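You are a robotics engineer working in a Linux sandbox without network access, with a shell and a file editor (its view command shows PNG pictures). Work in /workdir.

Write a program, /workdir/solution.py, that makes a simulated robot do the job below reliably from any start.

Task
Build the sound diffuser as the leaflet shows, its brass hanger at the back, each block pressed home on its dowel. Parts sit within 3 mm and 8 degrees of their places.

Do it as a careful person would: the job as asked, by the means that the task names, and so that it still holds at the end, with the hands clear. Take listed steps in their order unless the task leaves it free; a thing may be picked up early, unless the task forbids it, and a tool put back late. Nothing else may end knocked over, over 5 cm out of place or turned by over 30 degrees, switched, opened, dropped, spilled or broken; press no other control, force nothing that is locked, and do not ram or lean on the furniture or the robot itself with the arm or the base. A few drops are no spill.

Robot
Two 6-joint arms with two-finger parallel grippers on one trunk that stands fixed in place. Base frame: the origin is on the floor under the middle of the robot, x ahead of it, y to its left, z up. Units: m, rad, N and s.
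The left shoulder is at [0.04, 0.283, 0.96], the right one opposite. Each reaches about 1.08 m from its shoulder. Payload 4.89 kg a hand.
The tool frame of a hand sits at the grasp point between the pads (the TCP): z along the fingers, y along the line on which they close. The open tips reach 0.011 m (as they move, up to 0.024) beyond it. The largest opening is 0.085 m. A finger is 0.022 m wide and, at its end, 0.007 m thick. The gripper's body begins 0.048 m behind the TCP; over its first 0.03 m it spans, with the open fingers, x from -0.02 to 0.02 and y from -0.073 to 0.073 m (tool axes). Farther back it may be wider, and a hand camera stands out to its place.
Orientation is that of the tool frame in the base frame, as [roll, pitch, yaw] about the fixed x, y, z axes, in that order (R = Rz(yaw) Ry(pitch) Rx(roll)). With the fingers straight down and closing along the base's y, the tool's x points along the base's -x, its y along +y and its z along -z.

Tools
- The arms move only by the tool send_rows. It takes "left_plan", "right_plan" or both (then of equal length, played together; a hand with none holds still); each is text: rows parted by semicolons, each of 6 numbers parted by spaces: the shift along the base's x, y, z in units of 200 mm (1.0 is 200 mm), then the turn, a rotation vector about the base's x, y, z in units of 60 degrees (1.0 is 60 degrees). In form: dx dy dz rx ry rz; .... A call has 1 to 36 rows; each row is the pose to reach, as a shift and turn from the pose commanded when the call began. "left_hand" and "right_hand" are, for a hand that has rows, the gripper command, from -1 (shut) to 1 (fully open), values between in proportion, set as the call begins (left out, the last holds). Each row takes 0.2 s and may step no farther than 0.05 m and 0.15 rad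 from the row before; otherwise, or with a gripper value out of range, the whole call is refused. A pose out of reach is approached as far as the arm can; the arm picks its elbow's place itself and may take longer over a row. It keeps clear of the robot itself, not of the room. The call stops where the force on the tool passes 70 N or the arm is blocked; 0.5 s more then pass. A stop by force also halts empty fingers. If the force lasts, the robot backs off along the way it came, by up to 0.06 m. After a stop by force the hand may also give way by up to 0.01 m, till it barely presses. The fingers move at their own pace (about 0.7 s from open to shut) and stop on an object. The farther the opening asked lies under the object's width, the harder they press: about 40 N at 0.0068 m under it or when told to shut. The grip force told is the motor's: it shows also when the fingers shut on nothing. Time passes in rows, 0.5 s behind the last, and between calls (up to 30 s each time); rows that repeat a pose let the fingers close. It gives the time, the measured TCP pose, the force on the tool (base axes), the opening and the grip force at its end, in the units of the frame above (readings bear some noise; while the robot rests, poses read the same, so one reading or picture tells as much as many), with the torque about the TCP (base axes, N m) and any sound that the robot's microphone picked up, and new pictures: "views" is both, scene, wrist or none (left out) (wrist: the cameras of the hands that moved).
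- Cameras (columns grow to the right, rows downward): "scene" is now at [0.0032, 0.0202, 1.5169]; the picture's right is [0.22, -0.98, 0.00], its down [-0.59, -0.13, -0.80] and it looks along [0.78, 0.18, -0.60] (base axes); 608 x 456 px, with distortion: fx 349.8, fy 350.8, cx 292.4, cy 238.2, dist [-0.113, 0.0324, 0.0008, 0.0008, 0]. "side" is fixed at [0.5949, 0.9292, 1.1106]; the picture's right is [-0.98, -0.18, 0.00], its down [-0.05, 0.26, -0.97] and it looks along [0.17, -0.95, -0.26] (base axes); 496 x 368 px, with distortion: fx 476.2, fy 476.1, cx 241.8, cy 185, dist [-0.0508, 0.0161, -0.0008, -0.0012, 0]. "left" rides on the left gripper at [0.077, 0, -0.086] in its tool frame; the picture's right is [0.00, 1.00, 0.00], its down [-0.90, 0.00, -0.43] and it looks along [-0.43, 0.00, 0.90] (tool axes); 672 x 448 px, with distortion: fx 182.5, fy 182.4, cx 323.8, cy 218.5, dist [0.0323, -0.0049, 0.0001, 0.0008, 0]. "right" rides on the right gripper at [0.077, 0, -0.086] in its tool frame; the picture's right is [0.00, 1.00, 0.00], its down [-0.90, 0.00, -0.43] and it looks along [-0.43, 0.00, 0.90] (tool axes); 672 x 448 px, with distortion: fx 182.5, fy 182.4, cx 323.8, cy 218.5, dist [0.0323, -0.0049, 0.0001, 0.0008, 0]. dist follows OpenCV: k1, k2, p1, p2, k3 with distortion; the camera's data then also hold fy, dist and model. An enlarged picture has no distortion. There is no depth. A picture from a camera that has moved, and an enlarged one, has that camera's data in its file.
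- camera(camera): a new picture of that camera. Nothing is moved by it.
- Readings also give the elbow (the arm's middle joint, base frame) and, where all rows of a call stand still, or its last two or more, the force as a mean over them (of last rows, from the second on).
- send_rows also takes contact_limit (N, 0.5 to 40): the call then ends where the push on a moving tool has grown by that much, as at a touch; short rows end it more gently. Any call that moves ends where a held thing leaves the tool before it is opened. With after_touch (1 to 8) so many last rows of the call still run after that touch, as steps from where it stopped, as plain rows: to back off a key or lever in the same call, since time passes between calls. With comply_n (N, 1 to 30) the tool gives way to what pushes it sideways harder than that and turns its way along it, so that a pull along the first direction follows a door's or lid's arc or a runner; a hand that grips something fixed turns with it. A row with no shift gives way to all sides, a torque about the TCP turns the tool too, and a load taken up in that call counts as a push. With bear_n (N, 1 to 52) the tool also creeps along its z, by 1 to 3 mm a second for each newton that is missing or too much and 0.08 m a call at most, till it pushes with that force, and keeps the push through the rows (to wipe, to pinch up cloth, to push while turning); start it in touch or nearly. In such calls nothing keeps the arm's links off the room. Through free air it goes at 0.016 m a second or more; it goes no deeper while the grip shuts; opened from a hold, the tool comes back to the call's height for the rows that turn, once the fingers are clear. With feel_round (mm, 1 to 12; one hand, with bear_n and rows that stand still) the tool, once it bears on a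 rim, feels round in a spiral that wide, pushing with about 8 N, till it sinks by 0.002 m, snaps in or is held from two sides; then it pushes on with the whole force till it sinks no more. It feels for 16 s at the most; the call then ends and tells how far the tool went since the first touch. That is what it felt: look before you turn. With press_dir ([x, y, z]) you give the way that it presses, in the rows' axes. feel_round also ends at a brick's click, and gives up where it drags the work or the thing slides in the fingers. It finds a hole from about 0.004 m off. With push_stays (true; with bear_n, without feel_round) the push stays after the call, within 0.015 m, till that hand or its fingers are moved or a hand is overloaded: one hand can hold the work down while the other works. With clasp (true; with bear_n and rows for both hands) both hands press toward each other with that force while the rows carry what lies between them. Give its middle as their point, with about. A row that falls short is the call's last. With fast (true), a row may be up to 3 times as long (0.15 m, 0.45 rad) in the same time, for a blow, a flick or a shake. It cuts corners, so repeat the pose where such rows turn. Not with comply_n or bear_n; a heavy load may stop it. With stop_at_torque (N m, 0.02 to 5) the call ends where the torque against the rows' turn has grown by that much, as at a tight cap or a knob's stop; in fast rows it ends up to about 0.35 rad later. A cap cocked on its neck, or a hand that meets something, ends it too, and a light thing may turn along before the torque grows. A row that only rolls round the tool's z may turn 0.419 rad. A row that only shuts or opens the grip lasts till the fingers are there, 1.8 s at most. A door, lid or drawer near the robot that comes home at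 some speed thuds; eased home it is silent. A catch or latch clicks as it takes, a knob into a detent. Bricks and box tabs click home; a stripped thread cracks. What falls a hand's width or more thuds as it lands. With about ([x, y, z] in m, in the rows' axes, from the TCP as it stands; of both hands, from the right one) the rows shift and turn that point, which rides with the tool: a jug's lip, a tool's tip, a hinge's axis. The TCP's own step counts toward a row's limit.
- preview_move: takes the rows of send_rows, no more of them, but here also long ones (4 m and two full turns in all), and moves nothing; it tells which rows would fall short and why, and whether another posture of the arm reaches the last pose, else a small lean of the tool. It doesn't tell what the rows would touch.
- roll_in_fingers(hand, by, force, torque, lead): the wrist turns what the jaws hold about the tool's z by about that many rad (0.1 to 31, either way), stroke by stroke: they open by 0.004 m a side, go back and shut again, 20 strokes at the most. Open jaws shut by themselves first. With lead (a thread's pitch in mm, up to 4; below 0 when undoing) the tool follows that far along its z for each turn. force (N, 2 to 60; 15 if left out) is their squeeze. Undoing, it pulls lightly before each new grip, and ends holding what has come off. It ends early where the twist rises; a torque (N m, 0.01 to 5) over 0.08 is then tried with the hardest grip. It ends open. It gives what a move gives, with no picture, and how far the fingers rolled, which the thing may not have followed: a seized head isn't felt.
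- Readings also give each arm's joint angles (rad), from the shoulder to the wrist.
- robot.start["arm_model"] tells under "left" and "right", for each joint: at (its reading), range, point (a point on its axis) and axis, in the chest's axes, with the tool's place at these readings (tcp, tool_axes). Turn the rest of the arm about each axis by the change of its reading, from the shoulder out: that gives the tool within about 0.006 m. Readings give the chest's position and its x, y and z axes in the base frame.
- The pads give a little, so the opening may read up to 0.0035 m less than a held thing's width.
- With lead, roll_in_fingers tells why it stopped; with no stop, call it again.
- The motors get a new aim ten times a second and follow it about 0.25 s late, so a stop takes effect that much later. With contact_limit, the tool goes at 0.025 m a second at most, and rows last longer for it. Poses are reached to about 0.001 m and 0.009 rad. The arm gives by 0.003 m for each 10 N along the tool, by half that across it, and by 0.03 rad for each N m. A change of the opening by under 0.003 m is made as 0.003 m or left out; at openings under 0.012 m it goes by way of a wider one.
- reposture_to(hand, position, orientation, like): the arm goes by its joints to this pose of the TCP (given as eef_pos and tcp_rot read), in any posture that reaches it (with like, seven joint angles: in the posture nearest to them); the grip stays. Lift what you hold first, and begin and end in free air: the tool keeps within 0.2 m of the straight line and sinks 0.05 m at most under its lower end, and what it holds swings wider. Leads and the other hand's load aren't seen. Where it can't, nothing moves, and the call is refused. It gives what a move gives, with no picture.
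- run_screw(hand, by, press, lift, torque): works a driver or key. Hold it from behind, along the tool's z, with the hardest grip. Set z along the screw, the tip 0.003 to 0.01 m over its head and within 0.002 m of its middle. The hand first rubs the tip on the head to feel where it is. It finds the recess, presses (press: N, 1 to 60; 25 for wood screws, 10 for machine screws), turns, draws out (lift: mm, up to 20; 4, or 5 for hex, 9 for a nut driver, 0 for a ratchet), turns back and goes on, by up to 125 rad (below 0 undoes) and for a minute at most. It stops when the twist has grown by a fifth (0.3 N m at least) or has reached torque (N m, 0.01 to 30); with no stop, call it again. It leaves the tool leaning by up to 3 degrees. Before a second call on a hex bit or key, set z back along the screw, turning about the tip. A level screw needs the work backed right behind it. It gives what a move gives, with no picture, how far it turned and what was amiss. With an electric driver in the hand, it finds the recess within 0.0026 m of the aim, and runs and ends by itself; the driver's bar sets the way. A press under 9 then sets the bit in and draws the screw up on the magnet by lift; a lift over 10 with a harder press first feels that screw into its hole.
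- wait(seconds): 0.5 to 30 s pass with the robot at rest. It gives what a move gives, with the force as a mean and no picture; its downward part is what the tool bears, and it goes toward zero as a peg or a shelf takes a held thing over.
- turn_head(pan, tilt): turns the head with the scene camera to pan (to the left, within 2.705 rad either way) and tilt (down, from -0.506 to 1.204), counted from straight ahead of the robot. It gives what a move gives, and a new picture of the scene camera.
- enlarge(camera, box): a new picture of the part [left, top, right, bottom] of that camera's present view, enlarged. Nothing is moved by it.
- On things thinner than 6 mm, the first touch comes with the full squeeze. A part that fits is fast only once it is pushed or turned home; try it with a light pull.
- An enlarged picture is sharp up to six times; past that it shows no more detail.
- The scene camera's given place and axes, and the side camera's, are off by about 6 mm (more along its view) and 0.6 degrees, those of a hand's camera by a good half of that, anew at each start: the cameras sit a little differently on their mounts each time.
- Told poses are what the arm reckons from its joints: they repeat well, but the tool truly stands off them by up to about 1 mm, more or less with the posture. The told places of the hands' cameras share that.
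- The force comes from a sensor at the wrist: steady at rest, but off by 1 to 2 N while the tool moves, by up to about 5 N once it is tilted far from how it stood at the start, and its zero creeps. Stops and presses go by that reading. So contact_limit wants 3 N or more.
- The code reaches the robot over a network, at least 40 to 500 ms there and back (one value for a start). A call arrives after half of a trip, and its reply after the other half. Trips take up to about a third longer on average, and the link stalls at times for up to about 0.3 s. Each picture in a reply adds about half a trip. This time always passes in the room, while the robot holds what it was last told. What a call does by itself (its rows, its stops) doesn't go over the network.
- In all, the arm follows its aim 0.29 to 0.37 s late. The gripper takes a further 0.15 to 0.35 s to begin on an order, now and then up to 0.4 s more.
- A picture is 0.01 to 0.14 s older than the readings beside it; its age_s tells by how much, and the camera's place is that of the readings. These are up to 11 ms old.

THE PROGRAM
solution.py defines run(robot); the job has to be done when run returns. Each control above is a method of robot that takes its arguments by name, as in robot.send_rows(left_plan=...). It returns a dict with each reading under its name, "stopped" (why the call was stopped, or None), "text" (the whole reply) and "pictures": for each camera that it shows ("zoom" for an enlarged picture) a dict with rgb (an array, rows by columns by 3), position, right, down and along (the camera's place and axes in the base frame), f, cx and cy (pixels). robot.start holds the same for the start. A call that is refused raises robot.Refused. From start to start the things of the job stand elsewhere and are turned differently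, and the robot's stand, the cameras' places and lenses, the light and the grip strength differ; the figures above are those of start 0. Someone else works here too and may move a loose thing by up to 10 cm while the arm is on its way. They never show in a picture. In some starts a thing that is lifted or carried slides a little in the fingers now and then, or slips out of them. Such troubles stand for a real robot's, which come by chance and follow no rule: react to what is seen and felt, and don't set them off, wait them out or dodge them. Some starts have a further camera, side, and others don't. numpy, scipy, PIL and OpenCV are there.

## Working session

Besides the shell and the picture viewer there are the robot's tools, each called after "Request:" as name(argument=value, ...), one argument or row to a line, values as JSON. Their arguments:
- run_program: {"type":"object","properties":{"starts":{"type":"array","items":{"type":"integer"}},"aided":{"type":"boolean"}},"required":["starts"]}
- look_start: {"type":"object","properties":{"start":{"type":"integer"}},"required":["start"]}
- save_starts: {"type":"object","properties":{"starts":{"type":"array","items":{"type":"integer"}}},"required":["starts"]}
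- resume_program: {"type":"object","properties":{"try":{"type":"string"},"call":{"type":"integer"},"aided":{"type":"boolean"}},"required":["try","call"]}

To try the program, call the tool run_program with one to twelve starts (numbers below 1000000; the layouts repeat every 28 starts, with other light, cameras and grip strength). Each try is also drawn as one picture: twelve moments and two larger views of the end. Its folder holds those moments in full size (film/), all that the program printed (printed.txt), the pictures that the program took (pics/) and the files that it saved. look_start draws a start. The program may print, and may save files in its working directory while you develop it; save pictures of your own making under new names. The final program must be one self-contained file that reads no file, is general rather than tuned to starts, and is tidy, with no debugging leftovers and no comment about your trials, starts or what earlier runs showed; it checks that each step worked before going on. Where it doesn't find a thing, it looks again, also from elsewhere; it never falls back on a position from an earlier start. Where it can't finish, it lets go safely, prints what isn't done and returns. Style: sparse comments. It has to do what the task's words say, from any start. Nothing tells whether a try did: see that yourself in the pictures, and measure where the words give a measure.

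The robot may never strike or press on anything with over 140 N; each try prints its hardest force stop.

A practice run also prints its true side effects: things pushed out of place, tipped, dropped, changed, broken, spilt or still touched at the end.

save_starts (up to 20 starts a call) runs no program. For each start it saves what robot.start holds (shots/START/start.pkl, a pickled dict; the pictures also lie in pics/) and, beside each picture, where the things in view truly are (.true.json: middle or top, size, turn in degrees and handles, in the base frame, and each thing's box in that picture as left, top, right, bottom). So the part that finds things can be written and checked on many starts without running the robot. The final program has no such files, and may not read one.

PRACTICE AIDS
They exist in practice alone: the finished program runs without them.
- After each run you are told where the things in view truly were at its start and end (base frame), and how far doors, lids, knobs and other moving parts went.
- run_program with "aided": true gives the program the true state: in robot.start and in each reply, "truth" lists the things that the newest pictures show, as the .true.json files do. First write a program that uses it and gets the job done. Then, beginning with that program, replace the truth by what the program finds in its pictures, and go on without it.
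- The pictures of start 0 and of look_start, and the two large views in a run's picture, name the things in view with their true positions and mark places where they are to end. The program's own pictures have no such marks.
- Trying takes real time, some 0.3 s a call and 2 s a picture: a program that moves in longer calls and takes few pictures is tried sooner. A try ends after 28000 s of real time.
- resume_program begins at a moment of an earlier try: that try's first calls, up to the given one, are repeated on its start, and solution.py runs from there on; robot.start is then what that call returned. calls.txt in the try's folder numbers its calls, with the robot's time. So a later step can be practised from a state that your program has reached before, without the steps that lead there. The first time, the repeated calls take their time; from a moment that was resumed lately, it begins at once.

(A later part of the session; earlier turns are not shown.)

```bash
cd /workdir; ls -R runs/003_start0; cat runs/003_start0/calls.txt | cut -c1-300; head -c 4000 runs/003_start0/printed.txt | cut -c1-600
```

```text
runs/003_start0:
calls.txt
film
film.png
pics
printed.txt
solution.py

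runs/003_start0/film:
00_0s.png
01_0s.png
02_0s.png
03_3s.png
04_3s.png
05_3s.png
06_3s.png
07_3s.png
08_3s.png
09_4s.png
10_4s.png
11_4s.png

runs/003_start0/pics:
000_left.json
000_left.png
000_right.json
000_right.png
000_scene.json
000_scene.png
000_side.json
000_side.png
001_scene.json
001_scene.png
002_zoom.json
002_zoom.png
003_zoom.json
003_zoom.png
004_zoom.json
004_zoom.png
005_zoom.json
005_zoom.png
006_zoom.json
006_zoom.png
1 2.8 s send_rows
2 3.0 s enlarge
3 3.2 s enlarge
4 3.4 s enlarge
5 3.6 s enlarge
6 3.9 s enlarge
dict_keys(['stopped', 'text', 'clock', 'left_eef_pos', 'left_tcp_rot', 'left_force', 'left_moment', 'left_opening', 'left_grip_force', 'left_joint angles', 'left_elbow', 'right_eef_pos', 'right_tcp_rot', 'right_force', 'right_moment', 'right_opening', 'right_grip_force', 'right_joint angles', 'right_elbow', 'chest position', 'chest axes', 'head pan, tilt', 'truth', 'pictures', 'arm_model'])
[{'name': 'diffuser block', 'centre': [0.662, -0.028, 0.764], 'size': [0.038, 0.038, 0.05], 'yaw': 132.0, 'tilt': 90, 'foot_top_z': [0.745, 0.783]}, {'name': 'diffuser block', 'centre': [0.871, -0.125, 0.799], 'size': [0.038, 0.038, 0.09], 'yaw': -92.0, 'tilt': 0, 'foot_top_z': [0.754, 0.844]}, {'name': 'diffuser block', 'centre': [0.734, 0.032, 0.769], 'size': [0.038, 0.038, 0.03], 'yaw': 82.0, 'tilt': 0, 'foot_top_z': [0.754, 0.784]}, {'name': 'diffuser block', 'centre': [0.802, -0.125, 0.789], 'size': [0.038, 0.038, 0.07], 'yaw': -90.0, 'tilt': 0, 'foot_top_z': [0.754, 0.824]}, {'name': 'di
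clock: 2.8
left_eef_pos: [0.4369, 0.4575, 1.0349]
left_tcp_rot: [-3.14, 0.002, 3.14]
left_force: [-0.1, -0.2, 0.3]
left_moment: [0.03, -0.01, 0.0]
left_opening: 0.0852
left_grip_force: 0.1
left_joint angles: [-0.463, -0.305, 0.0, 2.103, 1.798, 1.567, -0.464]
left_elbow: [-0.0511, 0.3571, 1.365]
right_eef_pos: [0.4343, -0.4607, 1.0532]
right_tcp_rot: [3.138, 0.002, -3.14]
right_force: [0.0, -0.5, 0.2]
right_moment: [0.06, 0.01, -0.01]
right_opening: 0.0852
right_grip_force: 0.0
right_joint angles: [-0.475, -0.321, 0.0, 2.066, 1.744, 1.567, -0.475]
right_elbow: [-0.056, -0.3521, 1.363]
left joints allow a turn about the tool's z of: [2.443, -3.491]
right joints allow a turn about the tool's z of: [3.491, -2.443]
chest position: [-0.0001, -0.0, 0.9599]
chest axes: [[1.0, 0.0, 0.0], [0.0, 1.0, 0.0001], [0.0, -0.0001, 1.0]]
head pan, tilt: [0.223, 0.649]
3.96 times; it has an f, cx and cy of its own
{'position': array([0.0032, 0.0203, 1.5169]), 'right': array([ 0.2212, -0.9752,  0.    ]), 'down': array([-0.5898, -0.1338, -0.7964]), 'along': array([ 0.7767,  0.1762, -0.6048]), 'f': 1383.5, 'cx': 49.6, 'cy': 402.4, 'age_s': 0.026, 'rgb': (454, 608, 3)}
8.17 times; it has an f, cx and cy of its own
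{'position': array([0.0032, 0.0202, 1.5169]), 'right'
```

View /workdir/runs/003_start0/pics/002_zoom.png

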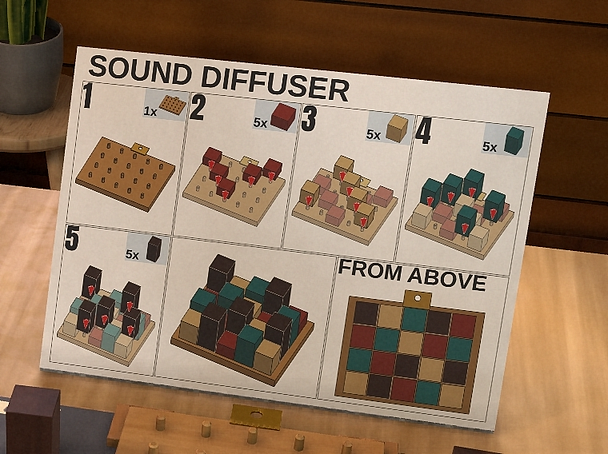

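View /workdir/runs/003_start0/pics/003_zoom.png

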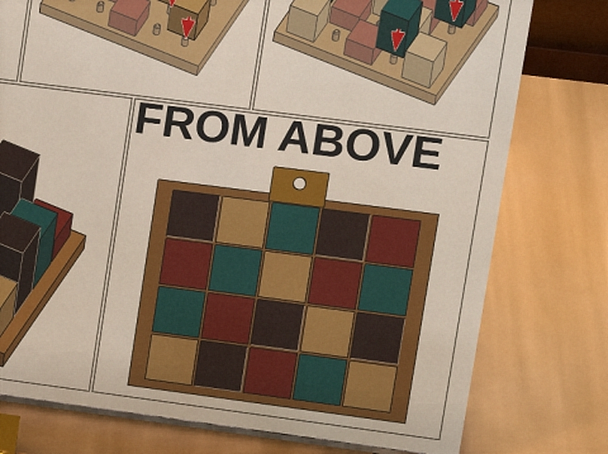

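View /workdir/runs/003_start0/pics/004_zoom.png

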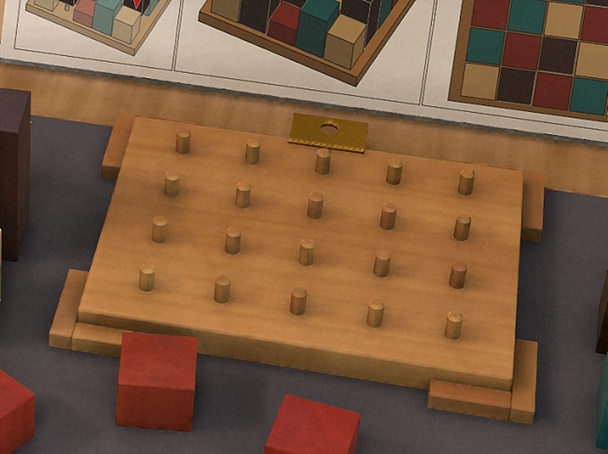

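View /workdir/runs/003_start0/pics/005_zoom.png

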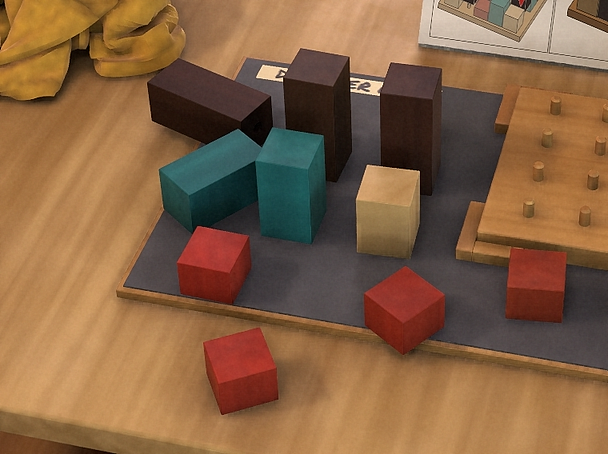

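View /workdir/runs/003_start0/pics/006_zoom.png

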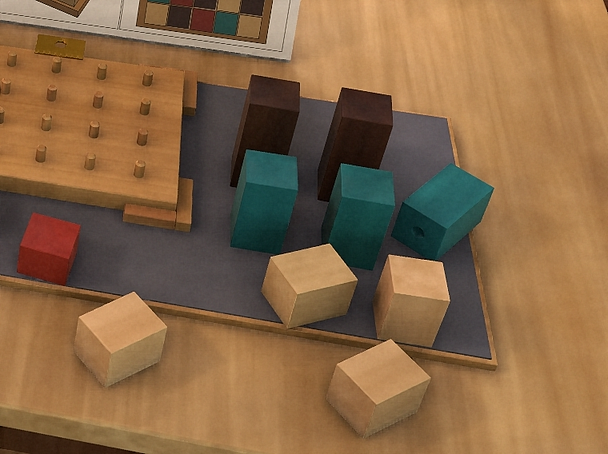

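View /workdir/runs/003_start0/film.png

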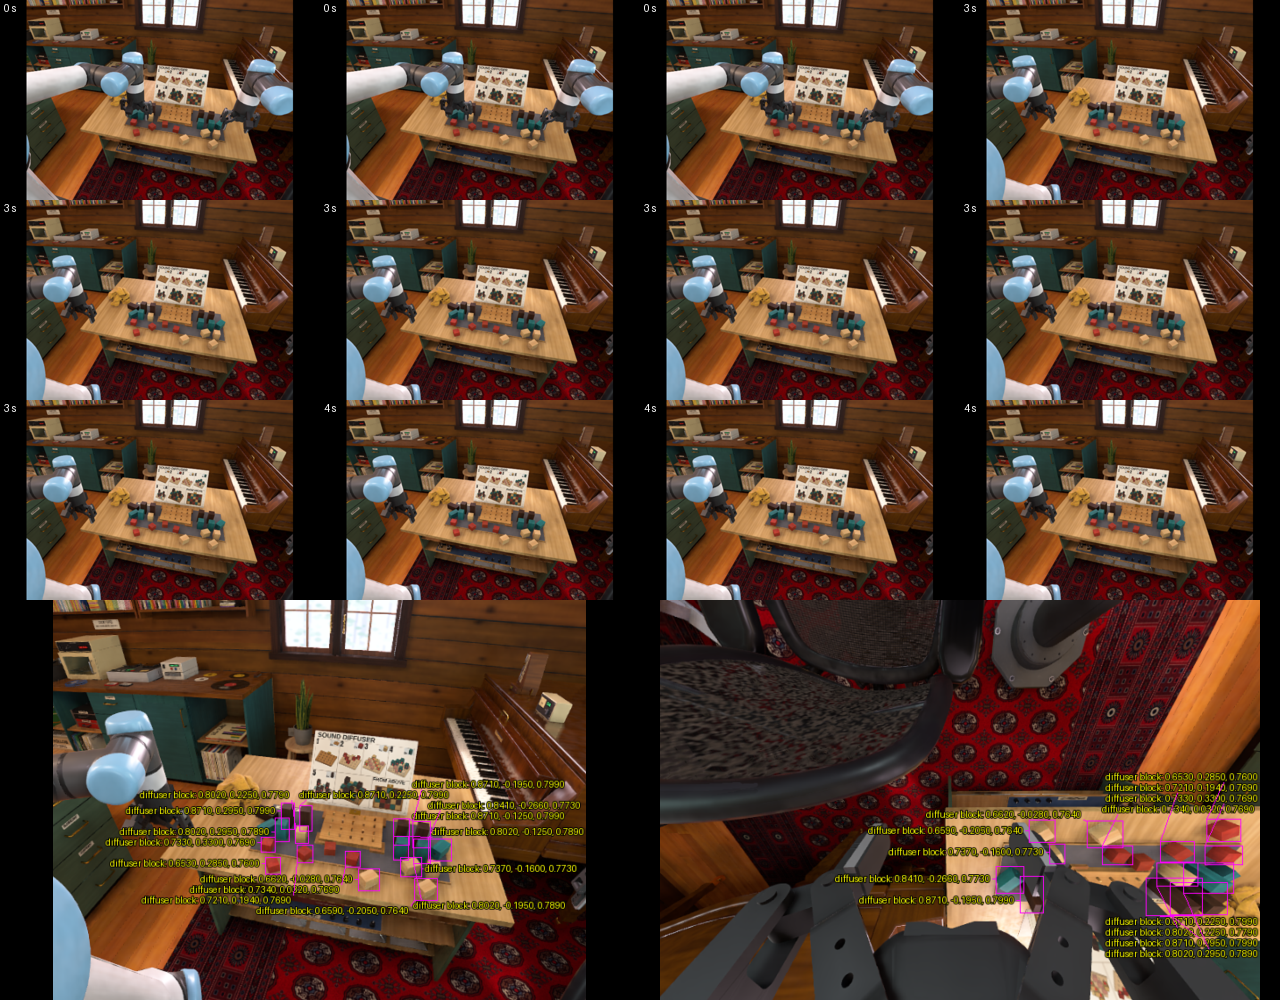

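```bash
cd /workdir; cat > sheet2.py <<'E'
import cv2,numpy as np,sys,json
def proj(c,P):
    d=np.array(P)-c['position'];x=d@c['right']/(d@c['along']);y=d@c['down']/(d@c['along'])
    return c['cx']+c['f']*x,c['cy']+c['f']*y
ims=[]
for s in range(28):
    im=cv2.imread(f'shots/{s}/pics/000_scene.png');c=json.load(open(f'shots/{s}/pics/000_scene.json'))
    T=json.load(open(f'shots/{s}/pics/000_scene.true.json'))['things']
    m=np.mean([t['centre'] for t in T],0)
    u,v=proj(c,m);k=c['f']/350
    M=np.array([[k*0.5,0,u-k*150],[0,k*.5,v-k*135]])
    im=cv2.warpAffine(im,M,(600,420),flags=cv2.INTER_CUBIC|cv2.WARP_INVERSE_MAP)
    cv2.putText(im,str(s),(10,30),0,1,(0,255,0),2)
    ims.append(im)
ims+= [ims[0]*0]*8
for j in range(3):
    I=ims[j*12:j*12+12]
    cv2.imwrite(f'pics/crop{j}.png',np.vstack([np.hstack(I[i:i+3]) for i in range(0,12,3)]))
E
python3 sheet2.py; python3 -c "
import json,glob,collections,pickle,numpy as np
for s in range(28):
    T={}
    for f in glob.glob(f'shots/{s}/pics/*.true.json'):
        for t in json.load(open(f))['things']:
            T[(t['name'],tuple(t['centre']))]=t
    d=pickle.load(open(f'shots/{s}/start.pkl','rb'))
    C=np.array([t['centre'] for t in T.values()])
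    print(s,[[t['tilt'] for t in T.values() if t['size'][2]==h] for h in (.03,.05,.07,.09)],C.min(0),C.max(0),min(t['foot_top_z'][0] for t in T.values()),d['chest position'],d['head pan, tilt'],list(d['pictures']))
    print('     ',d['left_eef_pos'],d['left_tcp_rot'],d['right_eef_pos'],d['right_tcp_rot'],[ (k,p['rgb'].shape,p['f']) for k,p in d['pictures'].items()], d['pictures']['scene']['position'])
"
```

```text
0 [[0, 0, 0, 0], [90, 90, 0, 90], [0, 90, 0, 0], [0, 0, 0, 0]] [ 0.653 -0.266  0.76 ] [0.871 0.33  0.799] 0.745 [-0.0001, -0.0, 0.9599] [0.223, 0.649] ['scene', 'right', 'left', 'side']
      [0.5168, 0.2177, 1.035] [-3.142, 0.0, -3.142] [0.5148, -0.221, 1.0535] [3.14, 0.0, -3.14] [('scene', (456, 608, 3), 349.8), ('right', (448, 672, 3), 182.5), ('left', (448, 672, 3), 182.5), ('side', (368, 496, 3), 476.2)] [0.0032 0.0202 1.5169]
1 [[24, 23, 0, 0], [0, 90, 0, 90], [0, 0, 0, 90], [0, 0, 0, 90]] [ 0.709 -0.265  0.76 ] [0.921 0.404 0.799] 0.745 [-0.0001, -0.0001, 0.9601] [-0.082, 0.691] ['scene', 'right', 'left', 'side']
      [0.5359, 0.1652, 1.0443] [-3.141, 0.0, -3.141] [0.6674, -0.3748, 1.0522] [-3.14, 0.0, 3.14] [('scene', (456, 608, 3), 342.6), ('right', (448, 672, 3), 182.5), ('left', (448, 672, 3), 182.5), ('side', (368, 496, 3), 476.2)] [ 0.0035 -0.0074  1.5132]
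2 [[0, 0, 0, 0], [90, 0, 0, 90], [90, 90, 0, 90], [0, 90, 0, 0]] [ 0.652 -0.211  0.76 ] [0.884 0.466 0.799] 0.745 [-0.0, -0.0001, 0.96] [0.241, 0.689] ['scene', 'right', 'left', 'side']
      [0.7005, 0.3425, 0.9957] [3.142, 0.0, 3.142] [0.551, -0.2706, 1.0273] [3.141, 0.0, 3.14] [('scene', (456, 608, 3), 283.1), ('right', (448, 672, 3), 182.5), ('left', (448, 672, 3), 182.5), ('side', (368, 496, 3), 467.1)] [1.2000e-03 2.1400e-02 1.5133e+00]
3 [[0, 17, 0, 0], [90, 90, 0, 0], [90, 90, 0, 90], [0, 0, 0, 90]] [ 0.706 -0.261  0.76 ] [0.993 0.325 0.799] 0.745 [0.0001, -0.0001, 0.9599] [0.096, 0.738] ['scene', 'right', 'left', 'side']
      [0.5931, 0.2219, 1.0734] [-3.14, 0.0, -3.141] [0.5822, -0.2478, 1.0017] [-3.142, 0.0, 3.141] [('scene', (456, 608, 3), 306.8), ('right', (448, 672, 3), 182.5), ('left', (448, 672, 3), 182.5), ('side', (368, 496, 3), 476.2)] [1.300e-03 8.400e-03 1.509e+00]
4 [[0, 0, 0, 0], [0, 0, 0, 90], [0, 0, 90, 0], [90, 0, 90, 90]] [ 0.701 -0.215  0.76 ] [0.959 0.477 0.799] 0.745 [0.0002, 0.0001, 0.9601] [0.141, 0.724] ['scene', 'right', 'left', 'side']
      [0.5223, 0.2027, 1.0257] [3.141, 0.0, 3.14] [0.6316, -0.2623, 1.0527] [3.142, 0.0, 3.14] [('scene', (456, 608, 3), 273.1), ('right', (448, 672, 3), 182.5), ('left', (448, 672, 3), 182.5), ('side', (368, 496, 3), 426.1)] [1.5000e-03 1.2500e-02 1.5101e+00]
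5 [[0, 0, 0, 18], [90, 78, 0, 90], [0, 0, 90, 0], [0, 0, 0, 90]] [ 0.659 -0.365  0.76 ] [0.879 0.222 0.799] 0.745 [-0.0001, -0.0, 0.9599] [-0.159, 0.7] ['scene', 'right', 'left', 'side']
      [0.6189, 0.1886, 1.0727] [-3.142, 0.0, -3.141] [0.5422, -0.3427, 1.0708] [-3.141, 0.002, 3.14] [('scene', (456, 608, 3), 284.8), ('right', (448, 672, 3), 182.5), ('left', (448, 672, 3), 182.5), ('side', (368, 496, 3), 423.8)] [ 0.0022 -0.0141  1.5124]
6 [[0, 0, 20, 0], [0, 90, 0, 90], [0, 90, 0, 0], [90, 0, 0, 0]] [ 0.652 -0.214  0.76 ] [0.893 0.345 0.799] 0.745 [0.0001, -0.0001, 0.96] [0.054, 0.595] ['scene', 'right', 'left', 'side']
      [0.6223, 0.2847, 1.0275] [-3.142, 0.003, 3.14] [0.6682, -0.2716, 1.0278] [-3.142, 0.0, 3.14] [('scene', (456, 608, 3), 322.1), ('right', (448, 672, 3), 182.5), ('left', (448, 672, 3), 182.5), ('side', (368, 496, 3), 440.3)] [0.0073 0.005  1.522 ]
7 [[0, 0, 0, 0], [72, 0, 0, 79], [0, 90, 0, 90], [0, 90, 90, 90]] [ 0.71  -0.302  0.76 ] [0.938 0.286 0.799] 0.745 [-0.0001, -0.0001, 0.9602] [0.063, 0.646] ['scene', 'right', 'left', 'side']
      [0.667, 0.2349, 1.0289] [-3.14, 0.0, 3.141] [0.5801, -0.3428, 1.0377] [3.142, 0.0, 3.141] [('scene', (456, 608, 3), 349.6), ('right', (448, 672, 3), 182.5), ('left', (448, 672, 3), 182.5), ('side', (368, 496, 3), 476.2)] [0.0054 0.0057 1.5172]
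8 [[0, 0, 0, 0], [85, 0, 90, 0], [0, 0, 90, 90], [0, 0, 0, 90]] [ 0.707 -0.165  0.76 ] [0.995 0.446 0.799] 0.745 [-0.0, 0.0, 0.96] [0.19, 0.716] ['scene', 'right', 'left', 'side']
      [0.6388, 0.3672, 1.0442] [-3.142, 0.0, -3.141] [0.6556, -0.2444, 1.0262] [-3.14, -0.002, 3.141] [('scene', (456, 608, 3), 280.8), ('right', (448, 672, 3), 182.5), ('left', (448, 672, 3), 182.5), ('side', (368, 496, 3), 476.2)] [1.100e-03 1.690e-02 1.511e+00]
9 [[0, 0, 0, 0], [0, 90, 90, 83], [0, 0, 0, 0], [90, 0, 0, 90]] [ 0.701 -0.315  0.76 ] [0.96  0.3   0.799] 0.745 [0.0, -0.0001, 0.96] [-0.101, 0.749] ['scene', 'right', 'left', 'side']
      [0.5376, 0.1586, 1.0836] [-3.14, 0.0, -3.141] [0.5549, -0.3601, 1.0318] [3.14, 0.0, -3.142] [('scene', (456, 608, 3), 289.2), ('right', (448, 672, 3), 182.5), ('left', (448, 672, 3), 182.5), ('side', (368, 496, 3), 476.2)] [ 8.0000e-04 -8.8000e-03  1.5081e+00]
10 [[0, 0, 0, 19], [108, 90, 0, 90], [90, 0, 90, 0], [90, 0, 0, 90]] [ 0.654 -0.265  0.76 ] [0.92  0.448 0.799] 0.745 [-0.0, 0.0, 0.9602] [0.15, 0.777] ['scene', 'right', 'left', 'side']
      [0.5537, 0.2368, 1.0208] [-3.142, 0.0, 3.14] [0.5937, -0.3536, 1.0512] [-3.141, 0.0, -3.141] [('scene', (456, 608, 3), 295.5), ('right', (448, 672, 3), 182.5), ('left', (448, 672, 3), 182.5), ('side', (368, 496, 3), 437.2)] [-1.0000e-03  1.2900e-02  1.5057e+00]
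11 [[0, 15, 0, 0], [0, 90, 90, 90], [0, 0, 0, 0], [90, 0, 0, 90]] [ 0.705 -0.315  0.764] [0.938 0.26  0.799] 0.745 [0.0001, 0.0, 0.9601] [-0.033, 0.621] ['scene', 'right', 'left', 'side']
      [0.5275, 0.1916, 1.0198] [-3.14, 0.0, 3.142] [0.5993, -0.3437, 1.0164] [-3.141, 0.0, -3.142] [('scene', (456, 608, 3), 326.9), ('right', (448, 672, 3), 182.5), ('left', (448, 672, 3), 182.5), ('side', (368, 496, 3), 412.4)] [ 0.0064 -0.003   1.5195]
12 [[0, 0, 0, 0], [0, 90, 90, 101], [0, 0, 0, 0], [0, 0, 0, 90]] [ 0.709 -0.215  0.76 ] [0.969 0.345 0.799] 0.745 [-0.0002, -0.0001, 0.96] [0.093, 0.553] ['scene', 'right', 'left', 'side']
      [0.5219, 0.205, 1.1037] [3.142, 0.0, -3.141] [0.6394, -0.2694, 1.056] [-3.142, 0.0, 3.14] [('scene', (456, 608, 3), 343.2), ('right', (448, 672, 3), 182.5), ('left', (448, 672, 3), 182.5), ('side', (368, 496, 3), 445.3)] [0.0083 0.0088 1.5259]
13 [[0, 0, 0, 0], [90, 0, 90, 0], [90, 90, 90, 90], [90, 0, 0, 90]] [ 0.703 -0.163  0.76 ] [0.978 0.454 0.799] 0.745 [0.0, 0.0001, 0.96] [0.129, 0.723] ['scene', 'right', 'left', 'side']
      [0.6104, 0.3655, 1.0509] [3.141, -0.002, -3.141] [0.6601, -0.2013, 1.0562] [-3.142, 0.0, 3.14] [('scene', (456, 608, 3), 341.5), ('right', (448, 672, 3), 182.5), ('left', (448, 672, 3), 182.5), ('side', (368, 496, 3), 426.0)] [0.0017 0.0114 1.5104]
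14 [[0, 15, 0, 0], [0, 0, 90, 99], [0, 0, 90, 90], [90, 90, 0, 90]] [ 0.663 -0.365  0.76 ] [0.934 0.268 0.799] 0.745 [0.0, -0.0001, 0.96] [-0.019, 0.747] ['scene', 'right', 'left', 'side']
      [0.5568, 0.0642, 1.0633] [3.142, 0.0, 3.14] [0.6302, -0.3404, 1.0726] [-3.141, 0.002, -3.14] [('scene', (456, 608, 3), 294.4), ('right', (448, 672, 3), 182.5), ('left', (448, 672, 3), 182.5), ('side', (368, 496, 3), 412.6)] [ 1.3000e-03 -1.7000e-03  1.5082e+00]
15 [[0, 0, 0, 0], [90, 0, 0, 90], [90, 0, 90, 90], [90, 0, 0, 90]] [ 0.652 -0.315  0.76 ] [0.904 0.256 0.799] 0.745 [-0.0001, 0.0001, 0.9601] [0.119, 0.639] ['scene', 'right', 'left', 'side']
      [0.5272, 0.1904, 1.0206] [-3.141, 0.0, -3.141] [0.7093, -0.3876, 1.0006] [-3.14, -0.002, 3.14] [('scene', (456, 608, 3), 321.3), ('right', (448, 672, 3), 182.5), ('left', (448, 672, 3), 182.5), ('side', (368, 496, 3), 401.1)] [0.0052 0.0109 1.5179]
16 [[0, 0, 0, 0], [0, 0, 90, 0], [0, 0, 0, 0], [90, 90, 90, 90]] [ 0.703 -0.215  0.76 ] [0.972 0.409 0.789] 0.745 [0.0, 0.0002, 0.9598] [0.171, 0.761] ['scene', 'right', 'left', 'side']
      [0.6746, 0.2634, 1.0307] [3.141, 0.0, 3.14] [0.6418, -0.3131, 0.9953] [3.142, 0.0, -3.142] [('scene', (456, 608, 3), 345.1), ('right', (448, 672, 3), 182.5), ('left', (448, 672, 3), 182.5), ('side', (368, 496, 3), 413.9)] [-6.0000e-04  1.4700e-02  1.5069e+00]
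17 [[0, 0, 0, 0], [90, 98, 0, 90], [0, 0, 0, 0], [90, 0, 0, 90]] [ 0.649 -0.215  0.76 ] [0.897 0.509 0.799] 0.745 [0.0002, -0.0001, 0.9601] [0.157, 0.771] ['scene', 'right', 'left', 'side']
      [0.5808, 0.2116, 1.028] [3.139, -0.002, -3.142] [0.5179, -0.2118, 1.0301] [3.14, -0.002, 3.142] [('scene', (456, 608, 3), 273.2), ('right', (448, 672, 3), 182.5), ('left', (448, 672, 3), 182.5), ('side', (368, 496, 3), 476.2)] [-9.0000e-04  1.3500e-02  1.5061e+00]
18 [[0, 0, 0, 0], [0, 90, 0, 0], [90, 0, 90, 0], [90, 90, 0, 90]] [ 0.704 -0.365  0.76 ] [0.967 0.318 0.799] 0.745 [0.0, 0.0002, 0.96] [0.052, 0.695] ['scene', 'right', 'left', 'side']
      [0.5342, 0.1697, 1.0721] [3.142, 0.0, -3.142] [0.648, -0.3625, 0.9986] [-3.141, -0.002, 3.142] [('scene', (456, 608, 3), 355.0), ('right', (448, 672, 3), 182.5), ('left', (448, 672, 3), 182.5), ('side', (368, 496, 3), 411.0)] [0.0035 0.0047 1.5127]
19 [[0, 18, 0, 0], [90, 90, 0, 90], [0, 0, 90, 0], [90, 0, 0, 90]] [ 0.709 -0.265  0.76 ] [0.993 0.398 0.799] 0.745 [-0.0, -0.0001, 0.9599] [0.101, 0.733] ['scene', 'right', 'left', 'side']
      [0.6429, 0.2438, 1.0186] [-3.141, 0.0, -3.141] [0.5202, -0.209, 1.0599] [3.141, 0.0, 3.14] [('scene', (456, 608, 3), 280.7), ('right', (448, 672, 3), 182.5), ('left', (448, 672, 3), 182.5), ('side', (368, 496, 3), 476.2)] [1.5000e-03 8.9000e-03 1.5094e+00]
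20 [[0, 0, 0, 18], [90, 90, 0, 90], [0, 0, 0, 0], [0, 0, 0, 90]] [ 0.656 -0.265  0.76 ] [0.907 0.355 0.799] 0.745 [0.0001, 0.0002, 0.9599] [0.047, 0.642] ['scene', 'right', 'left', 'side']
      [0.5964, 0.2327, 1.0147] [3.142, 0.0, 3.142] [0.5548, -0.2998, 1.0298] [-3.141, 0.0, -3.142] [('scene', (456, 608, 3), 351.2), ('right', (448, 672, 3), 182.5), ('left', (448, 672, 3), 182.5), ('side', (368, 496, 3), 476.2)] [0.0057 0.0043 1.5177]
21 [[0, 16, 0, 0], [92, 90, 90, 0], [90, 0, 90, 0], [0, 90, 90, 90]] [ 0.707 -0.215  0.76 ] [0.979 0.406 0.799] 0.745 [0.0001, 0.0002, 0.96] [0.159, 0.747] ['scene', 'right', 'left', 'side']
      [0.5249, 0.1959, 1.0835] [3.14, 0.002, 3.14] [0.5648, -0.2971, 1.0681] [3.141, 0.0, 3.142] [('scene', (456, 608, 3), 314.4), ('right', (448, 672, 3), 182.5), ('left', (448, 672, 3), 182.5), ('side', (368, 496, 3), 476.2)] [3.0000e-04 1.3800e-02 1.5082e+00]
22 [[0, 0, 0, 0], [0, 90, 0, 90], [90, 90, 0, 0], [0, 0, 90, 0]] [ 0.708 -0.314  0.76 ] [0.921 0.261 0.799] 0.745 [0.0, -0.0, 0.96] [0.017, 0.735] ['scene', 'right', 'left', 'side']
      [0.6371, 0.1658, 1.0248] [-3.141, -0.002, -3.141] [0.5966, -0.3059, 1.0858] [3.141, 0.0, 3.14] [('scene', (456, 608, 3), 291.8), ('right', (448, 672, 3), 182.5), ('left', (448, 672, 3), 182.5), ('side', (368, 496, 3), 429.1)] [1.9000e-03 1.5000e-03 1.5092e+00]
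23 [[0, 0, 0, 0], [93, 75, 0, 90], [90, 0, 0, 0], [90, 90, 90, 90]] [ 0.665 -0.315  0.76 ] [0.907 0.334 0.789] 0.745 [0.0, 0.0001, 0.9601] [-0.063, 0.682] ['scene', 'right', 'left', 'side']
      [0.5255, 0.1935, 1.035] [-3.141, 0.0, 3.14] [0.5408, -0.3636, 1.0561] [-3.141, 0.0, -3.141] [('scene', (456, 608, 3), 311.2), ('right', (448, 672, 3), 182.5), ('left', (448, 672, 3), 182.5), ('side', (368, 496, 3), 476.2)] [ 0.004  -0.0057  1.514 ]
24 [[0, 18, 0, 0], [90, 85, 90, 90], [90, 0, 0, 90], [90, 0, 0, 90]] [ 0.654 -0.265  0.76 ] [0.916 0.353 0.799] 0.745 [0.0001, -0.0001, 0.9601] [0.087, 0.756] ['scene', 'right', 'left', 'side']
      [0.5984, 0.1412, 1.088] [-3.141, 0.0, 3.14] [0.6691, -0.3288, 1.0932] [-3.141, 0.0, 3.141] [('scene', (456, 608, 3), 340.9), ('right', (448, 672, 3), 182.5), ('left', (448, 672, 3), 182.5), ('side', (368, 496, 3), 456.9)] [6.0000e-04 7.6000e-03 1.5075e+00]
25 [[0, 0, 0, 0], [90, 80, 0, 90], [0, 90, 0, 0], [90, 0, 0, 90]] [ 0.66  -0.161  0.76 ] [0.918 0.406 0.799] 0.745 [-0.0001, 0.0001, 0.9601] [0.169, 0.763] ['scene', 'right', 'left', 'side']
      [0.5951, 0.3183, 1.0436] [3.141, -0.002, 3.14] [0.6073, -0.2409, 1.0353] [-3.14, 0.0, 3.142] [('scene', (456, 608, 3), 285.3), ('right', (448, 672, 3), 182.5), ('left', (448, 672, 3), 182.5), ('side', (368, 496, 3), 443.5)] [-6.0000e-04  1.4600e-02  1.5069e+00]
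26 [[0, 0, 0, 17], [90, 90, 90, 90], [0, 90, 0, 90], [90, 0, 90, 90]] [ 0.651 -0.197  0.76 ] [0.9   0.413 0.799] 0.745 [-0.0001, 0.0, 0.96] [0.11, 0.763] ['scene', 'right', 'left', 'side']
      [0.5956, 0.2906, 1.0987] [3.141, 0.002, 3.14] [0.5795, -0.2732, 1.015] [-3.141, 0.0, -3.141] [('scene', (456, 608, 3), 319.1), ('right', (448, 672, 3), 182.5), ('left', (448, 672, 3), 182.5), ('side', (368, 496, 3), 455.8)] [-0.      0.0095  1.5068]
27 [[0, 0, 0, 0], [0, 90, 90, 0], [90, 90, 0, 0], [90, 90, 0, 0]] [ 0.652 -0.313  0.76 ] [0.922 0.32  0.799] 0.745 [-0.0, 0.0001, 0.9601] [-0.038, 0.778] ['scene', 'right', 'left', 'side']
      [0.5261, 0.1932, 1.0937] [-3.141, 0.0, 3.141] [0.604, -0.3876, 1.0491] [-3.142, -0.002, 3.14] [('scene', (456, 608, 3), 307.1), ('right', (448, 672, 3), 182.5), ('left', (448, 672, 3), 182.5), ('side', (368, 496, 3), 476.2)] [-3.0000e-04 -3.3000e-03  1.5055e+00]
```

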